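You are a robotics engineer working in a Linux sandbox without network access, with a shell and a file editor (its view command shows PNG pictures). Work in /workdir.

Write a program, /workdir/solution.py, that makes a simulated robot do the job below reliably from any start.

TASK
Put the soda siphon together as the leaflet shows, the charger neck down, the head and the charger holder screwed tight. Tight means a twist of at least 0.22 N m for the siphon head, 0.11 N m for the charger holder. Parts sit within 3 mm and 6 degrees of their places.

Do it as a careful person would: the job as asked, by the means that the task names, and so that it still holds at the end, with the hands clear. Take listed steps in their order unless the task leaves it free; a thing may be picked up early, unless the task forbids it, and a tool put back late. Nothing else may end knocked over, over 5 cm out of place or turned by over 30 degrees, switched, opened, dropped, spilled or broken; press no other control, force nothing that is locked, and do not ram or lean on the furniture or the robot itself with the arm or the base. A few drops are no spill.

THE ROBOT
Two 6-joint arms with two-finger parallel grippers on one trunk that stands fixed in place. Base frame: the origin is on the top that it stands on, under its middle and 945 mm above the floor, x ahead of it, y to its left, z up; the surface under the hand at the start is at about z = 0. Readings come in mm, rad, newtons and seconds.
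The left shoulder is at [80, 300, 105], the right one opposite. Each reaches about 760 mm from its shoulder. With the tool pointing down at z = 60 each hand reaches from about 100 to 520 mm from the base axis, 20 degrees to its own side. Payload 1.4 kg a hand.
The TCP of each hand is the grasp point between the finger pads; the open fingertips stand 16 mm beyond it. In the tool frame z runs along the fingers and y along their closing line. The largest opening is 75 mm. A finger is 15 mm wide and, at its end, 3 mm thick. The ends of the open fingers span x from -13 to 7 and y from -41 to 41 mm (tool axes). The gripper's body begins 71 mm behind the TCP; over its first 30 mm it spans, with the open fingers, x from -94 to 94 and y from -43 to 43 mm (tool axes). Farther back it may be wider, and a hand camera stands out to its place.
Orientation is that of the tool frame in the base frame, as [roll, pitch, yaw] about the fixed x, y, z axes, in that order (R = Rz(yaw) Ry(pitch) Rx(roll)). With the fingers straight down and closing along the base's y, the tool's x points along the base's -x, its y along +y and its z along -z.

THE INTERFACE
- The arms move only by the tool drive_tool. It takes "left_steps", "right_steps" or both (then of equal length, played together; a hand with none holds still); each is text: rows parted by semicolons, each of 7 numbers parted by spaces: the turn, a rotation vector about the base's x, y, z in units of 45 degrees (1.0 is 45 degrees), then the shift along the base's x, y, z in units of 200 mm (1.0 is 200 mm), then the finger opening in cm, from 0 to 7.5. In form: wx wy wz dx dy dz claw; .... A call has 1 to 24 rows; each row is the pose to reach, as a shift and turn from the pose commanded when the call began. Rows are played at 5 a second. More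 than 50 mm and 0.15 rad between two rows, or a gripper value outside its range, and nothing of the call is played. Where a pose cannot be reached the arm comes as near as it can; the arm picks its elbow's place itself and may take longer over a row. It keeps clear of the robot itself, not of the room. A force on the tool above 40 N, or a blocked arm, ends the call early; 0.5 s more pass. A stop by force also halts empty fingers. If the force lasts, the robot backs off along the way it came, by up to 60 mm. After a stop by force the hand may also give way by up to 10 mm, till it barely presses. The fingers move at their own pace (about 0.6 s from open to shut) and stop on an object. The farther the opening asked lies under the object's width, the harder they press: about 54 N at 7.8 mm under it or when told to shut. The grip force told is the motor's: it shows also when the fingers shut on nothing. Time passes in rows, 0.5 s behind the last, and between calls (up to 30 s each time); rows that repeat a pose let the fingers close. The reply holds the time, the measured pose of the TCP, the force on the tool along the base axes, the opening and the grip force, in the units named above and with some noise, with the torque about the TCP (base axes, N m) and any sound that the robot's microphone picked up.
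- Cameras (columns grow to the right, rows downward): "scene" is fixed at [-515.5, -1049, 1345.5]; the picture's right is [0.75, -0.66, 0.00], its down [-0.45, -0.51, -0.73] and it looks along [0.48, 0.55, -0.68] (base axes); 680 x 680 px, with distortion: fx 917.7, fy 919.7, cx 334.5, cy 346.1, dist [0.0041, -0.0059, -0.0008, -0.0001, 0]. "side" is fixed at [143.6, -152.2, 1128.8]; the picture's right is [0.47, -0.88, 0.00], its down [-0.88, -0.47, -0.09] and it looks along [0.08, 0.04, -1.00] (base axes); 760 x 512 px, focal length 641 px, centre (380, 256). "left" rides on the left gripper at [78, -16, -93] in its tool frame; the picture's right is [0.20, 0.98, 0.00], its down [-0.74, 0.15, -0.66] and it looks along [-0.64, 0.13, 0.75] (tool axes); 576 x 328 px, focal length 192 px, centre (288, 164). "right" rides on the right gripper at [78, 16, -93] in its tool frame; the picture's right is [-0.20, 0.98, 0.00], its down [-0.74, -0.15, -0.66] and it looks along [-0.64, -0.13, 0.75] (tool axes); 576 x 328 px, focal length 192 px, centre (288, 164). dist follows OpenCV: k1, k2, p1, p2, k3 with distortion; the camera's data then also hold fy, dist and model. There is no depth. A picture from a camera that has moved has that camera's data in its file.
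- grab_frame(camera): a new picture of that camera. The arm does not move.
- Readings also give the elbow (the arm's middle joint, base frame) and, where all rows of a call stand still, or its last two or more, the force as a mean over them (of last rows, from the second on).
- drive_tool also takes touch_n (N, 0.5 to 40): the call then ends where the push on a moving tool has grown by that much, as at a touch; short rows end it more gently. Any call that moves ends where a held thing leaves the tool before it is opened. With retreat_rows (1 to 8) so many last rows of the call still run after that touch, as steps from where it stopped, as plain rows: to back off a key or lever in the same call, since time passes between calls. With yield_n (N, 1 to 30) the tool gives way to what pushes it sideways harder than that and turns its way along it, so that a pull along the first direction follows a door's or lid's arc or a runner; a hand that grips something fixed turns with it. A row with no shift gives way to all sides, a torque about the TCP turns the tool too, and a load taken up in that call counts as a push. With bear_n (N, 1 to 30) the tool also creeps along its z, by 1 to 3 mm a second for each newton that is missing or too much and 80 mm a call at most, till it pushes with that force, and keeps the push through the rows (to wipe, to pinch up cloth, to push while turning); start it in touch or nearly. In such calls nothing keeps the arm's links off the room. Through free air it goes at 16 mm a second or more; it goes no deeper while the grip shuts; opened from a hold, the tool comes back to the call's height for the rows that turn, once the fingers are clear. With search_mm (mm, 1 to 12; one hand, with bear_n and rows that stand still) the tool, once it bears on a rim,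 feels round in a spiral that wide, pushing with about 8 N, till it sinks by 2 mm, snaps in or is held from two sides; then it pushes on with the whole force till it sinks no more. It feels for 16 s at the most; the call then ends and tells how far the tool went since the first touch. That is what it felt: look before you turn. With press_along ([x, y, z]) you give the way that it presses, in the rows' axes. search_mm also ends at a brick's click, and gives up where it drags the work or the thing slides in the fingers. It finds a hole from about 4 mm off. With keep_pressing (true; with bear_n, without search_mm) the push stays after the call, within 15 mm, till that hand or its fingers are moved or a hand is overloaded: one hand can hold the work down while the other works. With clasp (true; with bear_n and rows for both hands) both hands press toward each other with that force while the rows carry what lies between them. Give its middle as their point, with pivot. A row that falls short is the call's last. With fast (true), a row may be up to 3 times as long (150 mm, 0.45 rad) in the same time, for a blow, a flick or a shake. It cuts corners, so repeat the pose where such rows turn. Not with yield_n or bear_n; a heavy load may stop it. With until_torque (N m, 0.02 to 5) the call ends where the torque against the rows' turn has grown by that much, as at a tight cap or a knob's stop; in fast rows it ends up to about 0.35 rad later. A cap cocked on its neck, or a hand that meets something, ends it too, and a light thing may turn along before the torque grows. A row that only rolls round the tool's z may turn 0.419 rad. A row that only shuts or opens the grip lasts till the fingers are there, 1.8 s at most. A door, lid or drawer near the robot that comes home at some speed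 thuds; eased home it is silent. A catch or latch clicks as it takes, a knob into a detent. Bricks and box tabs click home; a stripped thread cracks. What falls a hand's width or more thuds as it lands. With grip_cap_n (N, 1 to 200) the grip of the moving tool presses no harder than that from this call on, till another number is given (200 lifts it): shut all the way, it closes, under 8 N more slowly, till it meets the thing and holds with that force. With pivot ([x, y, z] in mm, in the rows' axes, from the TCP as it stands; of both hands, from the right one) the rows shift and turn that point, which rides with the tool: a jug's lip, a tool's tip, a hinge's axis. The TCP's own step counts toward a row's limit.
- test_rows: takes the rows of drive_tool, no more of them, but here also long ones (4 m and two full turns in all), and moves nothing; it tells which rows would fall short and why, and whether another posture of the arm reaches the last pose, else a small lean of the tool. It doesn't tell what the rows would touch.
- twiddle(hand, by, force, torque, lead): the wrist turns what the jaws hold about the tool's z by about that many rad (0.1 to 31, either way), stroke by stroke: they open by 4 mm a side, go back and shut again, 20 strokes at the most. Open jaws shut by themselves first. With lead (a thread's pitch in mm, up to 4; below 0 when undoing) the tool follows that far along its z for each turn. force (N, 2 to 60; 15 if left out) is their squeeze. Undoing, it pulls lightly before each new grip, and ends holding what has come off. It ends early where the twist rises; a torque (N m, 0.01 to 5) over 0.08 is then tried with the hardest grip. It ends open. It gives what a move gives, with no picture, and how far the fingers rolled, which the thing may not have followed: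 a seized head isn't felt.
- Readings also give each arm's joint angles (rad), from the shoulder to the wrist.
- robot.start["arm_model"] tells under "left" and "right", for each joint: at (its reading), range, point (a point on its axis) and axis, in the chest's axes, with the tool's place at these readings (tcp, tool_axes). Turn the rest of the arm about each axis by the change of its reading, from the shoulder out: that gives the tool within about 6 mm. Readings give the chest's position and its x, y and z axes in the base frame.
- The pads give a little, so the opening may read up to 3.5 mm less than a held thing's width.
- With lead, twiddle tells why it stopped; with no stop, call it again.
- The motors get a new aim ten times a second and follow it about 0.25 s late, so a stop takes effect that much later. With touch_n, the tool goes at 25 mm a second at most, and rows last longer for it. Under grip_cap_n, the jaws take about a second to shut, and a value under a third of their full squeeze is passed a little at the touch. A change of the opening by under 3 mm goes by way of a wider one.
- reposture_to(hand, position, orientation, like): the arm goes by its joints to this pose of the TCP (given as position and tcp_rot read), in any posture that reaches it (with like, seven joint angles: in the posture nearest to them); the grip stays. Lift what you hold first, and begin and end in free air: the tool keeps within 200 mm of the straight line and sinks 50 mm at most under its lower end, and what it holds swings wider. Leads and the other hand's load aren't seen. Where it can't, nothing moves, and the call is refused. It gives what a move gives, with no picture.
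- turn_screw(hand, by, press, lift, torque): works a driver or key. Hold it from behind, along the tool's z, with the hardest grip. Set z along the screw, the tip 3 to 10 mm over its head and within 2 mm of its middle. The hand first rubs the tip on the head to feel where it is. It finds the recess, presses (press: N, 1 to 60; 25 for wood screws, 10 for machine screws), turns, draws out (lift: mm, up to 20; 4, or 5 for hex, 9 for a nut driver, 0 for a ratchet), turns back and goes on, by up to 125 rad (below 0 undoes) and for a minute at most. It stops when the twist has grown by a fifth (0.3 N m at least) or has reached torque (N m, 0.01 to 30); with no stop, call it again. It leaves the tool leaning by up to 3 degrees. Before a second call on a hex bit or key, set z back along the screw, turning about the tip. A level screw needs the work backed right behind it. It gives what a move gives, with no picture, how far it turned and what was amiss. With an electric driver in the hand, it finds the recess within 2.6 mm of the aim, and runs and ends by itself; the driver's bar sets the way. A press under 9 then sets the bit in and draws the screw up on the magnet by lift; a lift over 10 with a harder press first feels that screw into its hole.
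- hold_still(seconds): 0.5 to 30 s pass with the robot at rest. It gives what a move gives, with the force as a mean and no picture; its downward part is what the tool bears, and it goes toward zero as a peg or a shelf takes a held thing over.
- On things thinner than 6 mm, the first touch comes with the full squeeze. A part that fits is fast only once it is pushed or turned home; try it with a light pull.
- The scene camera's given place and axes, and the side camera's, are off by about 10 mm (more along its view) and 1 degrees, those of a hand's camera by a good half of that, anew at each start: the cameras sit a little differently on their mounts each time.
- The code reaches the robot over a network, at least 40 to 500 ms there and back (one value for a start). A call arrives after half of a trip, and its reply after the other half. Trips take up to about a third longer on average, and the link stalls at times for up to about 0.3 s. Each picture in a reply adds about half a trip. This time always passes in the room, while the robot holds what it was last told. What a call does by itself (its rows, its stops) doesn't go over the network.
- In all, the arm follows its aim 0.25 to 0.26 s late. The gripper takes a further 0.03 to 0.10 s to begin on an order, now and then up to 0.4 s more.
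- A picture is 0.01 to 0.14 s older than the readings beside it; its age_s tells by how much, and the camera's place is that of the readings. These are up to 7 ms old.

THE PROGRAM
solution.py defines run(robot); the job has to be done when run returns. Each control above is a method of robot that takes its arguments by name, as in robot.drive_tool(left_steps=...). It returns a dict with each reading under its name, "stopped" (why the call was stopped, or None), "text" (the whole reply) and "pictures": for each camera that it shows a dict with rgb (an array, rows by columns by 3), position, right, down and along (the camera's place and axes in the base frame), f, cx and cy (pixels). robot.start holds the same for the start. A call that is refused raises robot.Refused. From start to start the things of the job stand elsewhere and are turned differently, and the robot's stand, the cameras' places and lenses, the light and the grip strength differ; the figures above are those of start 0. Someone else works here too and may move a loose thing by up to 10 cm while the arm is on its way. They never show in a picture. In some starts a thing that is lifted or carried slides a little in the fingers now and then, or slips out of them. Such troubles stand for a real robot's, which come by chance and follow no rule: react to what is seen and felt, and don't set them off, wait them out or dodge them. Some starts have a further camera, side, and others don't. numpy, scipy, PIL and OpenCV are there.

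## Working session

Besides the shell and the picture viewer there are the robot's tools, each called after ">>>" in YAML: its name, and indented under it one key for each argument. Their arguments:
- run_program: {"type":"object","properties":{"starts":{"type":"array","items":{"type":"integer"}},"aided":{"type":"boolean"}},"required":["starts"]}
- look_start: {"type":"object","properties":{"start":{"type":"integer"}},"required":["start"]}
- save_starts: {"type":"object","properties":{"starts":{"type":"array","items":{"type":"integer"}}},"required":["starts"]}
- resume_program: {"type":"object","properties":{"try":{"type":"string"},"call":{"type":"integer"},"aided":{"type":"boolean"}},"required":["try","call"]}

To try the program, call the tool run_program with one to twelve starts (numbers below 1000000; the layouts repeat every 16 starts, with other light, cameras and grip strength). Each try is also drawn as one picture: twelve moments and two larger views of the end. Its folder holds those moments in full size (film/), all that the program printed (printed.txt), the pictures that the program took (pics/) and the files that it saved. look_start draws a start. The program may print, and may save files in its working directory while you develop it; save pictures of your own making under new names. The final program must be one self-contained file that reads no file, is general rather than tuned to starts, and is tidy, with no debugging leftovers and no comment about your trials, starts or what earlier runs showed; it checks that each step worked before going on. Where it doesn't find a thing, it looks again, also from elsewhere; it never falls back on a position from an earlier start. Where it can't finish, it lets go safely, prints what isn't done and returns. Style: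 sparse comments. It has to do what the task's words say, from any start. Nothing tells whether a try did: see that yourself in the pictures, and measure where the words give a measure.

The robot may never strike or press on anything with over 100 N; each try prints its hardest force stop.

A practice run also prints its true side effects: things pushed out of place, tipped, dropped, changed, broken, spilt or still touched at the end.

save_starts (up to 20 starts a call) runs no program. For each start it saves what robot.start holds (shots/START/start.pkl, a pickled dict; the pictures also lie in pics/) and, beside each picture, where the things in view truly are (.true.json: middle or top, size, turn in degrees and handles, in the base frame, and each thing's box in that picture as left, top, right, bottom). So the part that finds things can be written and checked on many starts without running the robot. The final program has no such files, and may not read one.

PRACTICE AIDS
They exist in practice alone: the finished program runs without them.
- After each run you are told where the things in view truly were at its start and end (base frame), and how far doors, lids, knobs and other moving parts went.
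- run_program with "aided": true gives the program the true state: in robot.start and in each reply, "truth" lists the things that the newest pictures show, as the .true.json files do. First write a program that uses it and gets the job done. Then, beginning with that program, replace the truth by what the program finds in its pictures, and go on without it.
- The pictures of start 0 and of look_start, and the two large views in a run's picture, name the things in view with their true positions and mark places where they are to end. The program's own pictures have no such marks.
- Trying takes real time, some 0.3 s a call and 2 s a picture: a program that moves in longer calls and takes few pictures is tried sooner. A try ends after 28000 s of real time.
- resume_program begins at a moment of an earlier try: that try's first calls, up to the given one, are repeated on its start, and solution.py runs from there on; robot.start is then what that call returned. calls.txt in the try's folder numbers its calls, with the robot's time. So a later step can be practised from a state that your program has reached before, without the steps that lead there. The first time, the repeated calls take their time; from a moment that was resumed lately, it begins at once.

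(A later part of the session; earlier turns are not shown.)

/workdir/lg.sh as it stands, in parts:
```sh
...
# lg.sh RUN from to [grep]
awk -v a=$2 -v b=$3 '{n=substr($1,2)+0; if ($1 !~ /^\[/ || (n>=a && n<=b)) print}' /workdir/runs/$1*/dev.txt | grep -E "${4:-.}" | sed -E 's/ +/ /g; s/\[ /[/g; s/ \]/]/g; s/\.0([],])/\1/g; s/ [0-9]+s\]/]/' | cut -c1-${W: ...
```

>>> run_program:
  starts: [192,202,204,205,206,207,193,199]
  aided: true

```text
start 192: the program ran to its end; ended at 628 s after 305 calls; force stops 0; side effects: none; picture: runs/016_start192/film.png
truly, at the start (base frame, mm): siphon bottle middle [287.0, -187.0, 90.0], turned 32.0 degrees; measuring sleeve middle [199.0, 26.0, 31.0], turned -115.0 degrees; riser tube middle [249.0, 29.0, 91.0], turned -118.0 degrees; gas charger middle [226.0, -15.0, 68.0], turned -118.0 degrees; siphon head middle [394.0, 27.0, 32.0], turned 107.0 degrees; charger holder middle [141.0, -56.0, 33.0], turned 86.0 degrees; leaflet middle [558.0, -302.0, 133.0], turned -91.0 degrees; parts block middle [249.0, 29.0, 26.0], turned -118.0 degrees; napkin caddy middle [725.0, 315.0, -59.0], turned -90.0 degrees; short straw middle [706.0, 475.0, -52.0], turned -75.0 degrees
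truly, at the end (base frame, mm): siphon bottle middle [334.0, -59.0, 90.0], turned 46.0 degrees; measuring sleeve middle [334.0, -59.0, 160.0], turned 11.0 degrees; riser tube middle [334.0, -58.0, 114.0], turned 166.0 degrees; gas charger middle [226.0, -15.0, 68.0], turned -118.0 degrees; siphon head middle [330.0, -6.0, 32.0], turned 170.0 degrees; charger holder middle [141.0, -56.0, 33.0], turned 86.0 degrees; leaflet middle [558.0, -302.0, 133.0], turned -91.0 degrees; parts block middle [249.0, 29.0, 26.0], turned -118.0 degrees
Working on the measuring sleeve: the measuring sleeve slipped out of the left hand.
The measuring sleeve is in place.
Working on the riser tube: the riser tube slipped out of the right hand.
Working on the riser tube: the riser tube is not where it was.
The riser tube is in place.
Working on the siphon head: the siphon head slipped out of the left hand.
Working on the siphon head: no clear way for the left arm.
Working on the siphon head: no clear way for the left arm.
Working on the siphon head: no clear way for the left arm.
Working on the siphon head: no clear way for the left arm.
Working on the siphon head: no clear way for the left arm.
Working on the siphon head: no clear way for the left arm.
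Not done: siphon head, charger, charger holder.

start 202: the program ran to its end; ended at 661 s after 339 calls; force stops 0; side effects: none; picture: runs/016_start202/film.png
truly, at the start (base frame, mm): siphon bottle middle [261.0, 61.0, 90.0], turned -7.0 degrees; measuring sleeve middle [235.0, 206.0, 30.0], turned -28.0 degrees; riser tube middle [140.0, 171.0, 91.0], turned -105.0 degrees; gas charger middle [127.0, 123.0, 68.0], turned -105.0 degrees; siphon head middle [190.0, -81.0, 32.0], turned -73.0 degrees; charger holder middle [171.0, -256.0, 33.0], turned -90.0 degrees; leaflet middle [440.0, -178.0, 133.0], turned -93.0 degrees; parts block middle [140.0, 171.0, 26.0], turned -105.0 degrees; napkin caddy middle [625.0, 365.0, -59.0], turned -90.0 degrees; glass jar middle [763.0, 343.0, 10.0], turned -70.0 degrees; straw caddy middle [640.0, 580.0, -70.0], turned -90.0 degrees; round tray middle [170.0, -700.0, 12.0], turned -90.0 degrees
truly, at the end (base frame, mm): siphon bottle middle [261.0, 61.0, 90.0], turned -7.0 degrees; measuring sleeve middle [261.0, 61.0, 160.0], turned -13.0 degrees; riser tube middle [261.0, 62.0, 114.0], turned -172.0 degrees; gas charger middle [127.0, 123.0, 68.0], turned -105.0 degrees; siphon head middle [255.0, -224.0, 22.0], turned -80.0 degrees; charger holder middle [171.0, -256.0, 33.0], turned -90.0 degrees; leaflet middle [454.0, -180.0, 133.0], turned -96.0 degrees; parts block middle [140.0, 171.0, 26.0], turned -105.0 degrees
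Working on the measuring sleeve: the measuring sleeve slipped out of the left hand.
The measuring sleeve is in place.
Working on the riser tube: the riser tube slipped out of the right hand.
The riser tube is in place.
Working on the siphon head: the siphon head is not where it was.
Working on the siphon head: the siphon head slipped out of the left hand.
Working on the siphon head: neither hand can take the siphon head to its place.
Working on the siphon head: neither hand can take the siphon head to its place.
Working on the siphon head: neither hand can take the siphon head to its place.
Working on the siphon head: neither hand can take the siphon head to its place.
Working on the siphon head: neither hand can take the siphon head to its place.
Working on the siphon head: neither hand can take the siphon head to its place.
Not done: siphon head, charger, charger holder.

start 204: the program ran to its end; ended at 1441 s after 916 calls; force stops 0; side effects: none; picture: runs/016_start204/film.png
truly, at the start (base frame, mm): siphon bottle middle [329.0, 188.0, 90.0], turned 175.0 degrees; measuring sleeve middle [197.0, 359.0, 30.0], turned -82.0 degrees; riser tube middle [355.0, 365.0, 91.0], turned -93.0 degrees; gas charger middle [353.0, 315.0, 68.0], turned -93.0 degrees; siphon head middle [148.0, -113.0, 32.0], turned 35.0 degrees; charger holder middle [199.0, 103.0, 33.0], turned -47.0 degrees; parts block middle [355.0, 365.0, 26.0], turned -93.0 degrees; leaflet middle [531.0, -137.0, 133.0], turned -94.0 degrees; round tray middle [270.0, -550.0, 12.0], turned -90.0 degrees; napkin caddy middle [725.0, 515.0, -59.0], turned -90.0 degrees
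truly, at the end (base frame, mm): siphon bottle middle [331.0, 187.0, 90.0], turned 173.0 degrees; measuring sleeve middle [331.0, 187.0, 159.0], turned -45.0 degrees; riser tube middle [332.0, 187.0, 114.0], turned 130.0 degrees; gas charger middle [331.0, 186.0, 249.0], turned -85.0 degrees; siphon head middle [334.0, 188.0, 203.0], turned -161.0 degrees; charger holder middle [331.0, 187.0, 257.0], turned -33.0 degrees; parts block middle [355.0, 365.0, 26.0], turned -93.0 degrees; round tray middle [270.0, -550.0, 12.0], turned -90.0 degrees; leaflet middle [531.0, -137.0, 133.0], turned -94.0 degrees
Working on the measuring sleeve: the measuring sleeve slipped out of the left hand.
The measuring sleeve is in place.
Working on the riser tube: the riser tube slipped out of the left hand.
The riser tube is in place.
Working on the siphon head: stopped in row 10 (left hand): the held thing left the tool; the commanded pose is now the measured one.
The siphon head is in place.
Working on the charger: the charger is not where it was.
Working on the charger: the charger slipped out of the left hand.
The charger is in place.
Working on the charger holder: the charger holder slipped out of the left hand.
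Working on the charger holder: the charger has come off.
The charger is in place.
The charger holder is in place.

start 205: the program ran to its end; ended at 2633 s after 931 calls; force stops 0; side effects: none; picture: runs/016_start205/film.png
truly, at the start (base frame, mm): siphon bottle middle [139.0, 177.0, 90.0], turned -149.0 degrees; measuring sleeve middle [279.0, 100.0, 30.0], turned 178.0 degrees; riser tube middle [316.0, 295.0, 91.0], turned -86.0 degrees; gas charger middle [318.0, 243.0, 68.0], turned -85.0 degrees; siphon head middle [234.0, -90.0, 32.0], turned -166.0 degrees; charger holder middle [194.0, 47.0, 33.0], turned 46.0 degrees; parts block middle [314.0, 293.0, 26.0], turned -85.0 degrees; leaflet middle [460.0, -186.0, 133.0], turned -82.0 degrees; napkin caddy middle [675.0, 415.0, -59.0], turned -90.0 degrees; round tray middle [220.0, -650.0, 12.0], turned -90.0 degrees; glass jar middle [813.0, 393.0, 10.0], turned -70.0 degrees
truly, at the end (base frame, mm): siphon bottle middle [364.0, 123.0, 90.0], turned -174.0 degrees; measuring sleeve middle [365.0, 123.0, 160.0], turned -173.0 degrees; riser tube middle [365.0, 122.0, 114.0], turned -47.0 degrees; gas charger middle [318.0, 243.0, 68.0], turned -84.0 degrees; siphon head middle [-38.0, -343.0, 22.0], turned 106.0 degrees; charger holder middle [194.0, 47.0, 33.0], turned 46.0 degrees; parts block middle [314.0, 293.0, 26.0], turned -85.0 degrees; leaflet middle [460.0, -186.0, 133.0], turned -82.0 degrees; round tray middle [220.0, -650.0, 12.0], turned -90.0 degrees
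truly, parts that move: cash drawer slides from 0 (shut) to 240 (open) mm: 0 at the start, 0 to 0 on the way, 0 at the end
Working on the measuring sleeve: the bottle slipped out of the right hand.
Working on the measuring sleeve: the measuring sleeve slipped out of the left hand.
The measuring sleeve is in place.
Working on the riser tube: the riser tube slipped out of the left hand.
The riser tube is in place.
Working on the siphon head: the siphon head slipped out of the left hand.
Working on the siphon head: the siphon head is nowhere to be seen.
Working on the siphon head: the siphon head is nowhere to be seen.
Working on the siphon head: the siphon head is nowhere to be seen.
Working on the siphon head: the siphon head is not where it was.
Working on the siphon head: neither hand can take the siphon head to its place.
Working on the siphon head: neither hand can take the siphon head to its place.
Working on the siphon head: neither hand can take the siphon head to its place.
Working on the siphon head: neither hand can take the siphon head to its place.
Working on the siphon head: neither hand can take the siphon head to its place.
Working on the siphon head: neither hand can take the siphon head to its place.
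Not done: siphon head, charger, charger holder.

start 206: the program ran to its end; ended at 750 s after 357 calls; force stops 0; side effects: none; picture: runs/016_start206/film.png
truly, at the start (base frame, mm): siphon bottle middle [433.0, 202.0, 90.0], turned -71.0 degrees; measuring sleeve middle [228.0, 205.0, 30.0], turned -43.0 degrees; riser tube middle [289.0, 384.0, 91.0], turned -80.0 degrees; gas charger middle [298.0, 335.0, 68.0], turned -80.0 degrees; siphon head middle [219.0, -81.0, 32.0], turned -22.0 degrees; charger holder middle [330.0, 206.0, 33.0], turned 120.0 degrees; parts block middle [289.0, 384.0, 26.0], turned -80.0 degrees; leaflet middle [515.0, -86.0, 133.0], turned -91.0 degrees; round tray middle [270.0, -550.0, 12.0], turned -90.0 degrees; napkin caddy middle [725.0, 515.0, -59.0], turned -90.0 degrees
truly, at the end (base frame, mm): siphon bottle middle [344.0, -2.0, 90.0], turned -98.0 degrees; measuring sleeve middle [345.0, -2.0, 160.0], turned -106.0 degrees; riser tube middle [345.0, -2.0, 114.0], turned -103.0 degrees; gas charger middle [298.0, 335.0, 68.0], turned -80.0 degrees; siphon head middle [471.0, -630.0, 22.0], turned 83.0 degrees; charger holder middle [330.0, 206.0, 33.0], turned 120.0 degrees; parts block middle [289.0, 384.0, 26.0], turned -80.0 degrees; round tray middle [270.0, -550.0, 12.0], turned -90.0 degrees; leaflet middle [515.0, -86.0, 133.0], turned -91.0 degrees
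Working on the measuring sleeve: the measuring sleeve slipped out of the left hand.
The measuring sleeve is in place.
Working on the riser tube: the riser tube slipped out of the left hand.
The riser tube is in place.
Working on the siphon head: the siphon head slipped out of the left hand.
Working on the siphon head: no clear way for the right arm.
Working on the siphon head: no clear way for the right arm.
Working on the siphon head: no clear way for the right arm.
Working on the siphon head: no clear way for the right arm.
Working on the siphon head: no clear way for the right arm.
Working on the siphon head: no clear way for the right arm.
Not done: siphon head, charger, charger holder.

start 207: the program ran to its end; ended at 399 s after 170 calls; force stops 0; side effects: none; picture: runs/016_start207/film.png
truly, at the start (base frame, mm): siphon bottle middle [222.0, 10.0, 90.0], turned -1.0 degrees; measuring sleeve middle [460.0, 42.0, 30.0], turned -35.0 degrees; riser tube middle [246.0, 167.0, 91.0], turned -88.0 degrees; gas charger middle [248.0, 117.0, 68.0], turned -88.0 degrees; siphon head middle [183.0, -190.0, 32.0], turned -41.0 degrees; charger holder middle [309.0, -3.0, 33.0], turned 121.0 degrees; leaflet middle [517.0, -338.0, 133.0], turned -89.0 degrees; parts block middle [246.0, 167.0, 26.0], turned -88.0 degrees; napkin caddy middle [725.0, 315.0, -59.0], turned -90.0 degrees; short straw middle [706.0, 475.0, -52.0], turned -75.0 degrees; short straw middle [708.0, 483.0, -53.0], turned -73.0 degrees; short straw middle [713.0, 491.0, -51.0], turned -62.0 degrees; short straw middle [724.0, 476.0, -51.0], turned -82.0 degrees; short straw middle [710.0, 500.0, -51.0], turned -52.0 degrees; short straw middle [732.0,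 476.0, -50.0], turned -51.0 degrees
truly, at the end (base frame, mm): siphon bottle middle [222.0, 10.0, 90.0], turned -1.0 degrees; measuring sleeve middle [240.0, -200.0, 13.0], turned 172.0 degrees; riser tube middle [131.0, 85.0, 9.0], turned 82.0 degrees; gas charger middle [248.0, 117.0, 68.0], turned -88.0 degrees; siphon head middle [183.0, -190.0, 32.0], turned -41.0 degrees; charger holder middle [309.0, -3.0, 33.0], turned 121.0 degrees; leaflet middle [517.0, -338.0, 133.0], turned -89.0 degrees; parts block middle [246.0, 167.0, 26.0], turned -88.0 degrees
Working on the measuring sleeve: the measuring sleeve slipped out of the left hand.
The measuring sleeve is in place.
Working on the riser tube: the riser tube slipped out of the left hand.
Working on the riser tube: the measuring sleeve has come off.
Working on the measuring sleeve: the right hand has not got the measuring sleeve.
Working on the measuring sleeve: the left hand has not got the measuring sleeve.
Working on the measuring sleeve: neither hand can take the measuring sleeve to its place.
Working on the measuring sleeve: neither hand can take the measuring sleeve to its place.
Working on the measuring sleeve: neither hand can take the measuring sleeve to its place.
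Working on the measuring sleeve: neither hand can take the measuring sleeve to its place.
Working on the measuring sleeve: neither hand can take the measuring sleeve to its place.
Working on the measuring sleeve: neither hand can take the measuring sleeve to its place.
Not done: measuring sleeve, riser tube, siphon head, charger, charger holder.

start 193: the program ran to its end; ended at 1494 s after 780 calls; force stops 0; side effects: none; picture: runs/016_start193/film.png
truly, at the start (base frame, mm): siphon bottle middle [6.0, 130.0, 90.0], turned -87.0 degrees; measuring sleeve middle [309.0, -39.0, 30.0], turned -86.0 degrees; riser tube middle [203.0, 228.0, 91.0], turned -63.0 degrees; gas charger middle [226.0, 184.0, 68.0], turned -63.0 degrees; siphon head middle [133.0, 32.0, 32.0], turned 121.0 degrees; charger holder middle [271.0, -132.0, 33.0], turned 146.0 degrees; leaflet middle [444.0, -222.0, 133.0], turned -89.0 degrees; parts block middle [203.0, 228.0, 26.0], turned -63.0 degrees; napkin caddy middle [625.0, 415.0, -59.0], turned -90.0 degrees; round tray middle [170.0, -650.0, 12.0], turned -90.0 degrees; glass jar middle [763.0, 393.0, 10.0], turned -70.0 degrees
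truly, at the end (base frame, mm): siphon bottle middle [249.0, -45.0, 90.0], turned 166.0 degrees; measuring sleeve middle [249.0, -44.0, 159.0], turned 53.0 degrees; riser tube middle [249.0, -44.0, 114.0], turned -98.0 degrees; gas charger middle [249.0, -44.0, 249.0], turned -90.0 degrees; siphon head middle [252.0, -45.0, 203.0], turned 174.0 degrees; charger holder middle [249.0, -45.0, 257.0], turned 134.0 degrees; leaflet middle [444.0, -222.0, 133.0], turned -89.0 degrees; parts block middle [203.0, 229.0, 26.0], turned -63.0 degrees
Working on the measuring sleeve: the measuring sleeve slipped out of the left hand.
The measuring sleeve is in place.
Working on the riser tube: the riser tube slipped out of the right hand.
The riser tube is in place.
Working on the siphon head: the siphon head slipped out of the left hand.
The siphon head is in place.
Working on the charger: the charger slipped out of the left hand.
The charger is in place.
Working on the charger holder: the charger holder slipped out of the right hand.
The charger holder is in place.

start 199: the program ran to its end; ended at 1250 s after 565 calls; force stops 0; side effects: none; picture: runs/016_start199/film.png
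truly, at the start (base frame, mm): siphon bottle middle [359.0, -106.0, 90.0], turned 162.0 degrees; measuring sleeve middle [308.0, 19.0, 30.0], turned 73.0 degrees; riser tube middle [399.0, 188.0, 91.0], turned -66.0 degrees; gas charger middle [419.0, 142.0, 68.0], turned -66.0 degrees; siphon head middle [378.0, -259.0, 32.0], turned 95.0 degrees; charger holder middle [309.0, -218.0, 33.0], turned 124.0 degrees; parts block middle [399.0, 188.0, 26.0], turned -66.0 degrees; leaflet middle [553.0, -214.0, 133.0], turned -88.0 degrees; napkin caddy middle [725.0, 365.0, -59.0], turned -90.0 degrees; round tray middle [270.0, -700.0, 12.0], turned -90.0 degrees
truly, at the end (base frame, mm): siphon bottle middle [355.0, -105.0, 90.0], turned 154.0 degrees; measuring sleeve middle [355.0, -105.0, 159.0], turned 77.0 degrees; gas charger middle [-23.0, 68.0, 9.0], turned -10.0 degrees; siphon head middle [355.0, -102.0, 203.0], turned -101.0 degrees; charger holder middle [-50.0, 398.0, 17.0], turned -64.0 degrees; parts block middle [399.0, 188.0, 26.0], turned -66.0 degrees; leaflet middle [553.0, -214.0, 133.0], turned -88.0 degrees
Working on the measuring sleeve: the measuring sleeve slipped out of the right hand.
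The measuring sleeve is in place.
Working on the riser tube: the riser tube slipped out of the left hand.
Working on the riser tube: the left hand does not get round the riser tube.
The riser tube is in place.
Working on the siphon head: the siphon head slipped out of the right hand.
The siphon head is in place.
Working on the charger: the charger slipped out of the left hand.
Working on the charger: neither hand can take the charger to its place.
Working on the charger: neither hand can take the charger to its place.
Working on the charger: neither hand can take the charger to its place.
Working on the charger: neither hand can take the charger to its place.
Working on the charger: neither hand can take the charger to its place.
Working on the charger: neither hand can take the charger to its place.
Not done: charger, charger holder.
```

```bash
cd /workdir; for r in runs/016_*; do echo == $r; grep -E "DROP|FOUND|MISSING|>> (pick|put_down)|TROUBLE|END" $r/dev.txt | sed -E 's/ +/ /g; s/\[ /[/g; s/ [0-9]+s\]/]/; s/\.0([],])/\1/g' | grep -v "slipped out" | uniq | cut -c1-150; done
```

```text
== runs/016_start192
[30] >> pick right bottle 183/50 az30 t=95
[42] >> put_down right [335. -75. 0.] [0. 0. 1.] t=127
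[55] >> pick left sleeve 60/42 az-30 t=144
[68] DROP measuring sleeve row 1 15 at [172. 21.1 134. ] low 105
[79] FOUND measuring sleeve [173.6 21. 29.6] [0. 0. 1.] true [183, 17, 30] 0 scatter 2 bottle 188
[79] >> pick left sleeve 56/50 az-29 t=197
[118] >> pick right tube 165/55 az61 t=249
[133] DROP riser tube row 3 8 at [247.8 9. 289.3] low 206
[144] FOUND riser tube [156.9 -59.6 11.4] [0.2 -1. 0. ] true [219, -66, 46] 113 scatter 114 bottle 177
[147] >> pick right tube 165/55 az-79 t=309
[150] TROUBLE approach the riser tube is not where it was
[162] FOUND riser tube [221.1 -65.3 13.1] [-0.5 -0.8 0. ] true [219, -66, 46] 113 scatter 79 bottle 112
[165] >> pick right tube 165/-76 az57 t=366
[188] >> put_down right [260. -50.2 3.5] [-0. -1. 0.1] t=392
[199] >> pick right tube 165/55 az-89 t=411
[254] >> pick left head 66/55 az-67 t=490
[268] DROP siphon head row 3 12 at [394.5 55.5 196.8] low 165
[289] FOUND siphon head [345.6 -26.5 22.6] [0.9 -0.2 -0.2] true [336, -20, 32] 180 scatter 95 bottle 48
[289] >> pick left bottle 183/50 az-52 t=563
[301] >> put_down left [410. 75. 0.] [0. 0. 1.] t=590
[301] TROUBLE travel no clear way for the left arm
[301] >> put_down left [330. -160. 0.] [0. 0. 1.] t=590
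[301] TROUBLE travel no clear way for the left arm
[301] >> put_down left [290. -160. 0.] [0. 0. 1.] t=590
[301] TROUBLE travel no clear way for the left arm
[301] >> put_down left [330. -160. 0.] [0. 0. 1.] t=590
[301] TROUBLE travel no clear way for the left arm
[301] >> put_down left [330. -160. 0.] [0. 0. 1.] t=590
[301] TROUBLE travel no clear way for the left arm
[301] >> put_down left [290. -160. 0.] [0. 0. 1.] t=590
[301] TROUBLE travel no clear way for the left arm
[301] >> put_down left [210. -120. 0.] [0. 0. 1.] t=590
[301] TROUBLE travel no clear way for the left arm
[301] >> put_down left [250. -120. 0.] [0. 0. 1.] t=590
[301] TROUBLE travel no clear way for the left arm
[301] >> put_down left [330. -160. 0.] [0. 0. 1.] t=590
[301] TROUBLE travel no clear way for the left arm
[305] END t=628 cpu=299
== runs/016_start193
[29] >> pick right bottle 183/50 az135 t=98
[44] >> put_down right [360. 100. 0.] [0. 0. 1.] t=131
[61] >> pick left sleeve 56/35 az-7 t=160
[74] DROP measuring sleeve row 4 9 at [333.7 -5.4 236. ] low 207
[85] FOUND measuring sleeve [359.9 45.9 13.7] [1. 0.1 0.1] true [352, 52, 13] 84 scatter 58 bottle 55
[85] >> pick left bottle 183/50 az-30 t=212
[99] >> put_down left [285. -25. 0.] [0. 0. 1.] t=242
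[115] >> pick right sleeve 28/104 az7 t=267
[131] >> put_down right [284.2 69.2 11. ] [0.7 0.7 0.1] t=290
[146] >> pick left sleeve 55/65 az35 t=314
[187] >> pick right tube 165/55 az74 t=380
[199] DROP riser tube row 10 13 at [298.9 0.3 317.1] low 234
[219] FOUND riser tube [300.3 18.4 9.7] [-1. 0.1 0.1] true [290, 21, 9] 86 scatter 18 bottle 47
[219] >> pick right bottle 183/50 az52 t=456
[232] >> put_down right [260. -50. 0.] [0. 0. 1.] t=490
[248] >> pick left tube 65/-76 az-5 t=520
[263] >> put_down left [350. 50.2 3.5] [0. 1. 0.1] t=544
[274] >> pick left tube 165/55 az90 t=566
[347] >> pick left head 67/42 az-90 t=673
[358] DROP siphon head row 3 12 at [139.4 57.4 201.3] low 170
[369] FOUND siphon head [9.8 95.5 21.8] [-0.6 0.8 -0.1] true [-4, 87, 22] 97 scatter 135 bottle 288
[372] >> pick left head 62/75 az126 t=732
[534] >> pick left charger 52/50 az-7 t=1031
[545] DROP charger row 3 11 at [255.1 125.6 236.8] low 205
[556] FOUND charger [292.7 115. 8.6] [0.7 -0.7 0. ] true [275, 117, 9] 90 scatter 39 bottle 163
[556] >> pick left charger 50/90 az-45 t=1074
[606] >> pick right holder 50/55 az75 t=1147
[617] DROP charger holder row 9 11 at [261.6 -82.1 331.6] low 299
[637] FOUND charger holder [297.3 -169.2 16.7] [0. -1. -0.] true [293, -161, 17] 90 scatter 94 bottle 128
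[640] >> pick right holder 48/70 az-85 t=1225
[780] END t=1494 cpu=320
== runs/016_start199
[29] >> pick right sleeve 56/35 az37 t=105
[42] DROP measuring sleeve row 5 11 at [347.9 -43.7 242.8] low 215
[53] FOUND measuring sleeve [348.2 -25.6 29.5] [-0. 0. 1.] true [351, -30, 30] 0 scatter 18 bottle 78
[53] >> pick left sleeve 56/50 az-60 t=163
[107] >> pick left tube 165/78 az-15 t=251
[119] DROP riser tube row 10 13 at [393.2 -42.4 309. ] low 224
[130] FOUND riser tube [284.3 -52.3 8.6] [-1. -0.2 0.1] true [288, -57, 9] 86 scatter 109 bottle 90
[133] >> pick left tube 165/65 az-167 t=318
[165] TROUBLE approach the left hand does not get round the riser tube
[171] >> pick left tube 165/78 az-168 t=386
[294] >> pick right head 67/42 az-8 t=578
[305] DROP siphon head row 12 14 at [363.7 -133.2 271.6] low 240
[366] FOUND siphon head [282.9 -447.2 20.5] [-0.3 0.9 -0.1] true [282, -446, 22] 97 scatter 324 bottle 353
[369] >> pick right head 63/62 az108 t=794
[504] >> pick left charger 50/70 az-7 t=1087
[518] DROP charger row 3 12 at [387.6 80.2 231.9] low 200
[565] FOUND charger [-29. 68.5 9.1] [-0.2 -1. 0. ] true [-23, 68, 9] 90 scatter 417 bottle 421
[565] TROUBLE mount neither hand can take the charger to its place
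[565] END t=1250 cpu=241
== runs/016_start202
[29] >> pick left sleeve 56/35 az-60 t=97
[41] DROP measuring sleeve row 6 9 at [256.8 127.4 250.1] low 221
[52] FOUND measuring sleeve [248.3 149.4 13.8] [0.4 -0.9 0.1] true [239, 143, 14] 84 scatter 24 bottle 87
[52] >> pick left sleeve 10/104 az-67 t=147
[69] >> put_down left [284.2 200.8 11. ] [0.7 -0.7 0.1] t=172
[82] >> pick left sleeve 55/90 az-46 t=190
[148] >> pick right tube 165/65 az80 t=277
[162] DROP riser tube row 6 9 at [214.3 112. 318.4] low 235
[178] FOUND riser tube [257.2 23.1 6.7] [0.9 -0.5 0.1] true [242, 18, 9] 86 scatter 99 bottle 44
[181] >> pick left tube 164/90 az-30 t=352
[262] >> pick right head 67/42 az37 t=462
[265] TROUBLE approach the siphon head is not where it was
[272] FOUND siphon head [183.5 -158.8 31.6] [0. 0. 1.] true [172, -158, 32] 0 scatter 0 bottle 240
[275] >> pick left head 67/42 az-75 t=501
[291] DROP siphon head row 14 16 at [280.2 51.8 261.8] low 230
[321] FOUND siphon head [264.6 -221.4 18.9] [-1. -0.2 -0.1] true [255, -224, 22] 97 scatter 274 bottle 284
[324] TROUBLE mount neither hand can take the siphon head to its place
[327] TROUBLE mount neither hand can take the siphon head to its place
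[330] TROUBLE mount neither hand can take the siphon head to its place
[333] TROUBLE mount neither hand can take the siphon head to its place
[336] TROUBLE mount neither hand can take the siphon head to its place
[339] TROUBLE mount neither hand can take the siphon head to its place
[339] END t=661 cpu=175
== runs/016_start204
[28] >> pick left sleeve 56/35 az60 t=78
[39] DROP measuring sleeve row 6 16 at [231.9 350.5 250.1] low 221
[51] FOUND measuring sleeve [236.4 359.1 13.7] [1. 0.1 0.1] true [238, 354, 14] 84 scatter 10 bottle 192
[51] >> pick left sleeve 55/104 az4 t=145
[70] >> put_down left [284.2 20.8 11. ] [0.7 -0.7 0.1] t=185
[81] >> pick right sleeve 55/65 az-41 t=204
[200] >> pick left tube 165/65 az13 t=330
[213] DROP riser tube row 8 11 at [356. 217.6 307.4] low 223
[233] FOUND riser tube [280.2 239.3 8.5] [-1. -0.1 0.1] true [280, 237, 9] 86 scatter 79 bottle 69
[236] >> pick left tube 165/-62 az4 t=405
[250] >> put_down left [365. -60. 3.5] [-0.7 0.7 0.1] t=422
[264] >> pick right tube 165/90 az135 t=444
[358] >> pick left head 67/42 az-82 t=561
[371] DROP siphon head row 11 18 at [271.1 136.1 306.2] low 276
[372] TROUBLE travel stopped in row 10 (left hand): the held thing left the tool; the commanded pose is now the measured one
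[381] FOUND siphon head [381.3 -99.7 22.7] [-0.9 -0.4 -0.1] true [381, -98, 22] 97 scatter 260 bottle 296
[384] >> pick left head 62/75 az-150 t=615
[533] >> pick left charger 52/50 az14 t=865
[536] TROUBLE approach the charger is not where it was
[542] FOUND charger [352.4 306.9 66.2] [0. 0.4 0.9] true [353, 315, 68] 0 scatter 0 bottle 119
[542] >> pick left charger 52/50 az-19 t=887
[558] DROP charger row 9 11 at [333.9 190.9 299.3] low 267
[570] >> pick left holder 50/55 az-15 t=935
[588] DROP charger holder row 5 11 at [232.8 127.6 266.9] low 234
[599] FOUND charger holder [246.5 131.6 16.7] [1. -0.1 0. ] true [248, 132, 17] 90 scatter 14 bottle 103
[607] TROUBLE mount the charger has come off
[620] >> pick right holder 12/-118 az170 t=1031
[642] >> put_down right [227.5 0. 16.7] [1. 0. 0.] t=1059
[655] >> pick left holder 45/90 az1 t=1079
[916] END t=1441 cpu=300
== runs/016_start205
[29] >> pick right bottle 183/50 az82 t=99
[46] >> put_down right [360. 125. 0.] [0. 0. 1.] t=131
[77] FOUND bottle [126.7 162.7 90. ] [0. 0. 1.] true [135, 166, 90] 0 scatter 0 bottle 0
[78] >> pick right bottle 183/50 az82 t=289
[96] >> put_down right [360. 125. 0.] [0. 0. 1.] t=323
[110] >> pick left sleeve 56/35 az-0 t=350
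[130] DROP measuring sleeve row 3 11 at [277.4 87.6 197.8] low 169
[146] FOUND measuring sleeve [253.7 62.9 13.7] [1. 0.1 0.1] true [262, 62, 14] 84 scatter 34 bottle 125
[146] >> pick left sleeve 10/90 az5 t=430
[164] >> put_down left [239.2 110.8 11. ] [0.7 -0.7 0.1] t=457
[177] >> pick left sleeve 55/90 az-43 t=479
[238] >> pick left tube 165/55 az1 t=564
[250] DROP riser tube row 7 9 at [346.8 144.1 307.3] low 223
[270] FOUND riser tube [363.8 38.4 8.8] [-0.8 -0.6 0.1] true [368, 33, 9] 86 scatter 107 bottle 93
[273] >> pick left tube 165/90 az-144 t=642
[360] >> pick left head 67/42 az-45 t=759
[372] DROP siphon head row 7 12 at [282.2 69.7 267.4] low 236
[513] TROUBLE locate the siphon head is nowhere to be seen
[513] MISSING siphon head [-38, -343, 22] 97
[665] TROUBLE locate the siphon head is nowhere to be seen
[665] MISSING siphon head [-38, -343, 22] 97
[816] TROUBLE locate the siphon head is nowhere to be seen
[816] MISSING siphon head [-38, -343, 22] 97
[839] FOUND siphon head [613.9 182.1 26.4] [0.1 -1. -0.1] true [-38, -343, 22] 97 scatter 350 bottle 265
[842] >> pick left head 59/104 az-92 t=2333
[845] TROUBLE approach the siphon head is not where it was
[913] FOUND siphon head [-35.3 -357.9 23.7] [0.9 0.4 -0.1] true [-38, -343, 22] 97 scatter 533 bottle 623
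[916] TROUBLE mount neither hand can take the siphon head to its place
[919] TROUBLE mount neither hand can take the siphon head to its place
[922] TROUBLE mount neither hand can take the siphon head to its place
[925] TROUBLE mount neither hand can take the siphon head to its place
[928] TROUBLE mount neither hand can take the siphon head to its place
[931] TROUBLE mount neither hand can take the siphon head to its place
[931] END t=2632 cpu=787
== runs/016_start206
[28] >> pick left bottle 183/50 az-15 t=76
[39] >> put_down left [335. 0. 0.] [0. 0. 1.] t=104
[54] >> pick left sleeve 56/35 az8 t=124
[65] DROP measuring sleeve row 14 16 at [334. 2.9 239.4] low 210
[97] FOUND measuring sleeve [175.8 160.9 29.5] [0. 0. 1.] true [185, 162, 30] 0 scatter 224 bottle 231
[97] >> pick left sleeve 56/35 az-15 t=235
[138] >> pick left tube 165/65 az35 t=289
[148] DROP riser tube row 12 18 at [289.4 160.5 353.9] low 269
[159] FOUND riser tube [279.1 76.6 8.6] [-0. -1. 0.1] true [285, 75, 9] 86 scatter 84 bottle 101
[162] >> pick right tube 100/-76 az90 t=342
[177] >> put_down right [344.8 90. 3.5] [-1. 0. 0.1] t=362
[189] >> pick left tube 165/65 az-177 t=381
[277] >> pick left head 67/42 az-67 t=489
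[288] DROP siphon head row 9 11 at [310.8 -13.2 270.9] low 239
[339] FOUND siphon head [47.3 -217.4 22.1] [-1. -0. -0.] true [471, -630, 22] 97 scatter 333 bottle 363
[342] >> pick right head 66/55 az-174 t=648
[342] TROUBLE travel no clear way for the right arm
[345] >> pick right head 66/55 az-174 t=668
[345] TROUBLE travel no clear way for the right arm
[348] >> pick right head 66/55 az-174 t=689
[348] TROUBLE travel no clear way for the right arm
[351] >> pick right head 66/55 az-174 t=710
[351] TROUBLE travel no clear way for the right arm
[354] >> pick right head 66/55 az-174 t=730
[354] TROUBLE travel no clear way for the right arm
[357] >> pick right head 66/55 az-174 t=750
[357] TROUBLE travel no clear way for the right arm
[357] END t=750 cpu=275
== runs/016_start207
[29] >> pick left sleeve 56/35 az-31 t=92
[43] DROP measuring sleeve row 10 12 at [248.2 28.1 253.1] low 224
[55] >> pick left tube 165/55 az-22 t=137
[67] DROP riser tube row 5 10 at [222.2 88. 329.9] low 245
[84] FOUND riser tube [128.5 89.3 9.9] [-1. 0. 0.1] true [131, 85, 9] 86 scatter 94 bottle 120
[92] TROUBLE mount the measuring sleeve has come off
[102] >> pick right sleeve 56/35 az59 t=245
[116] TROUBLE pick the right hand has not got the measuring sleeve
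[129] >> pick left sleeve 56/50 az-61 t=292
[142] TROUBLE pick the left hand has not got the measuring sleeve
[170] FOUND measuring sleeve [239.8 -201.3 13.8] [-0. -1. 0.1] true [240, -200, 13] 84 scatter 229 bottle 213
[170] TROUBLE mount neither hand can take the measuring sleeve to its place
[170] END t=399 cpu=136
```

```bash
cd /workdir; ls; wc -l src/*; cat src/a_geom.py
```

```text
ba.pkl
c1.py
c2.py
c3.py
c4.py
c5.py
c6.py
cal.py
dev.py
e1.py
e2.py
e3.py
ed.py
fake.py
fing.pkl
gt.py
kin.py
lead.py
lg.sh
lib0.py
mc.py
mc2.py
mk.sh
mock.py
ovm.py
ovs.py
p1.py
pics
pv.py
rp.py
rp2.py
rt.py
runs
s1.py
s2.py
s3.py
s4.py
s5.py
s6.py
s7.py
sheet.py
shots
show.py
solution.py
src
start0
sv.py
t1.py
t10.py
t11.py
t2.py
t3.py
t4.py
t5.py
t6.py
t7.py
t8.py
t9.py
tw.py
u1.py
u2.py
u3.py
v
vis0.py
wrap.py
x0.py
x1.py
x2.py
x3.py
x4.py
x5.py
x6.py
  204 src/a_geom.py
  374 src/b_vision.py
  293 src/c_world.py
  245 src/d_motion.py
  185 src/e_search.py
  288 src/f_handle.py
  396 src/g_job.py
 1985 total
"""Assemble a soda siphon with two arms: sleeve, riser tube, head, charger, holder.

Lengths are in mm, angles in rad. A round part's pose is the middle of its lower end and its axis.
"""
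from collections import Counter, namedtuple
from contextlib import contextmanager, suppress
from dataclasses import dataclass, field, replace
from functools import cache, cached_property, lru_cache

import cv2
import numpy as np
from numpy.lib.stride_tricks import sliding_window_view
from scipy.spatial.transform import Rotation

UP = np.array([0.0, 0.0, 1.0])
DEG = np.pi / 180


class Trouble(Exception):
    """A step did not work out."""


@contextmanager
def suppose(thing, **changes):
    """Let a thing's attributes be other than they are, for planning."""
    kept = {name: getattr(thing, name) for name in changes}
    vars(thing).update(changes)
    try:
        yield
    finally:
        vars(thing).update(kept)


def norm(v):
    return np.sqrt(np.square(v).sum(-1))


def unit(v):
    v = np.asarray(v, float)
    return v / (norm(v)[..., None] + 1e-12)


def dot(a, b):
    return (a * b).sum(-1)


def across(v, axis):
    return v - dot(v, axis)[..., None] * axis


def skew(v):
    return np.array([[0, -v[2], v[1]], [v[2], 0, -v[0]], [-v[1], v[0], 0]])


def turn(rotvec):
    return Rotation.from_rotvec(np.reshape(rotvec, (-1, 3))).as_matrix().reshape(np.shape(rotvec) + (3,))


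def rotvec(R):
    return Rotation.from_matrix(R).as_rotvec()


def swing(a, b):
    """The shortest turn that takes direction a to b, as a rotation vector."""
    c = np.cross(a, b)
    return unit(c) * np.arctan2(norm(c), dot(a, b))[..., None]


def level(azimuth):
    return np.stack([np.cos(azimuth), np.sin(azimuth), 0 * azimuth], -1)


def bearing(v):
    return np.arctan2(v[..., 1], v[..., 0])


def slanted(ahead, tilt, axis=UP):
    """Tool axes that point down `axis`, raised by `tilt` toward `ahead`, the jaws across both."""
    c, s = (np.asarray(f(tilt))[..., None] for f in (np.cos, np.sin))
    x, z = -ahead * c - axis * s, ahead * s - axis * c
    return np.stack([x, np.cross(z, x), z], -1)


def basis(axis, side):
    side = unit(across(np.asarray(side, float), axis))
    return np.stack([axis, side, np.cross(axis, side)], -1)


def grid(*axes):
    return np.stack(np.meshgrid(*axes, indexing='ij'), -1).reshape(-1, len(axes))


def span(limit, step):
    n = int(limit / step + 0.5)
    return np.arange(-n, n + 1) * float(step)


# ---------------------------------------------------------------- the arm's build

ARM_BASE = np.array([60.0, 300.0, 0.0])
SHOULDER_OUT, SHOULDER_UP, UPPER_ARM, FOREARM, FOREARM_RISE = 20.0, 105.1, 264.0, 245.0, 60.0
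WRIST, HAND, CRANK = 74.0, 166.3, 44.0
JOINT_LOW = np.array([-2.56, -1.51, 0.06, -1.51, 0.06, -2.03])
JOINT_HIGH = np.array([2.99, 2.03, 3.03, 1.515, 3.08, 2.03])
FULL_OPEN = 75.0


def links(q, side):
    """Joint centres, tool place and tool axes for joint angles q (..., 6); the right arm mirrors the left."""
    out = level(-q[..., 0])
    normal = np.cross(UP, out)

    def pitched(a):
        return out * np.sin(a)[..., None] + UP * np.cos(a)[..., None]

    fore, wrist = q[..., 1] + q[..., 2], q[..., 1] + q[..., 2] + q[..., 3]
    shoulder = ARM_BASE + SHOULDER_OUT * out + SHOULDER_UP * UP
    elbow = shoulder + UPPER_ARM * pitched(q[..., 1])
    crook = elbow + FOREARM_RISE * pitched(fore - np.pi / 2)
    pitch = crook + FOREARM * pitched(fore)
    u, v = pitched(wrist), pitched(wrist - np.pi / 2)
    yaw = pitch + WRIST * u
    s5, c5, s6, c6 = (f(q[..., i])[..., None] for i in (4, 5) for f in (np.sin, np.cos))
    z, y = u * s5 - normal * c5, normal * s5 + u * c5
    x, y = -v * c6 - y * s6, y * c6 - v * s6
    mirror = np.array([1, side, 1])
    joints = np.stack([shoulder, elbow, crook + 45 * pitched(fore), pitch, yaw + 60 * v, yaw], -2) * mirror
    return joints, (yaw + HAND * z + CRANK * x) * mirror, np.stack([x, y * side, z], -1) * mirror[:, None]


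def forward(q, side):
    return links(q, side)[1:]


def inverse(p, R, side, error):
    """Joint angles for tool poses, and how far their readings stay inside the range (below 0: out of reach)."""
    mirror = np.array([1, side, 1])
    x, z = R[..., 0] * mirror, R[..., 2] * mirror
    yaw = p * mirror - HAND * z - CRANK * x - ARM_BASE
    x, z = np.broadcast_to(x, yaw.shape), np.broadcast_to(z, yaw.shape)
    q1 = -bearing(yaw)
    out = level(-q1)
    normal = np.cross(UP, out)
    q5 = np.arccos(np.clip(-dot(z, normal), -1, 1))
    wrist = np.arctan2(dot(z, out), z[..., 2]) % (2 * np.pi)
    r = dot(yaw, out) - SHOULDER_OUT - WRIST * np.sin(wrist)
    h = yaw[..., 2] - SHOULDER_UP - WRIST * np.cos(wrist)
    reach, fore = np.hypot(r, h), np.hypot(FOREARM, FOREARM_RISE)
    bend = np.arccos(np.clip((reach ** 2 - UPPER_ARM ** 2 - fore ** 2) / (2 * UPPER_ARM * fore), -1, 1))
    q2 = np.arctan2(r, h) - np.arctan2(fore * np.sin(bend), UPPER_ARM + fore * np.cos(bend))
    q3 = bend + np.arctan2(FOREARM_RISE, FOREARM)
    v = -out * np.cos(wrist)[..., None] + UP * np.sin(wrist)[..., None]
    q6 = np.arctan2(-dot(x, np.cross(v, z)), -dot(x, v))
    q = np.stack([q1, q2, q3, wrist - q2 - q3, q5, q6], -1)
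    room = np.minimum(q - error - JOINT_LOW, JOINT_HIGH - q + error).min(-1)
    return q, np.minimum(room, np.minimum(bend - 0.3, np.sin(q5) - 0.25))


def jacobian(q, side):
    """Shift and turn of the tool for each joint (6 by 6)."""
    p, R = forward(q + np.vstack([np.zeros(6), 1e-5 * np.eye(6)]), side)
    return np.hstack([p[1:] - p[0], rotvec(R[1:] @ R[0].T)]).T / 1e-5


def beads(a, b, n):
    return np.linspace(np.array(a, float), np.array(b, float), n)


def hand_balls(opening, side):
    """Balls (x, y, z, radius) that cover gripper, camera and, last, the fingers, in tool axes."""
    body = [(x, y, -84, 19) for x in (-80, -45, -10) for y in (-32, 0, 32)]
    body += [(-44, 0, z, 36) for z in (-112, -140)]
    body += list(beads((5, -8 * side, -125, 9), (64, -15 * side, -106, 9), 5)) + [(84, -17 * side, -100, 19)]
    finger = [(-35, 14, -57, 17), (-5, 15, -55, 17), (-24, 6, -30, 11), (-2, 8, -30, 12),
              (-10, 3, -10, 8), (2, 4, -10, 8), (-4, 2, 4, 6), (3, 2, 11, 5)]
    return np.array(body + [(x, s * (y + opening / 2), z, r) for x, y, z, r in finger for s in (1, -1)])


UPPER_BALLS, LINK_BALLS, BODY_BALLS = 6, 14, 31


def arm_balls(q, side, opening, load=None):
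    """Middles (..., n, 3) and radii of balls that cover the arm and what it carries."""
    joints, p, R = links(q, side)
    t = np.linspace(0, 1, UPPER_BALLS)[:, None]
    upper = joints[..., :1, :] * (1 - t) + joints[..., 1:2, :] * t
    fore = joints[..., 2:3, :] * (1 - t) + joints[..., 3:4, :] * t
    hand = hand_balls(opening, side)
    if load is not None:
        hand = np.vstack([hand, load])
    middles = p[..., None, :] + hand[:, :3] @ np.swapaxes(R, -1, -2)
    radii = np.r_[50, 44, 42, 42, 50, 56, 52, 42, 38, 38, 40, 48, 42, 44, hand[:, 3]]
    return np.concatenate([upper, fore, joints[..., 4:, :], middles], -2), radii


def corner_gap(r, h):
    return np.hypot(np.maximum(r, 0), np.maximum(h, 0)) + np.minimum(np.maximum(r, h), 0)


def ball_gap(X, balls):
    squared = dot(X, X)[..., None] - 2 * X @ balls[:, :3].T + dot(balls[:, :3], balls[:, :3])
    return (np.sqrt(np.abs(squared)) - balls[:, 3]).min(-1)
```

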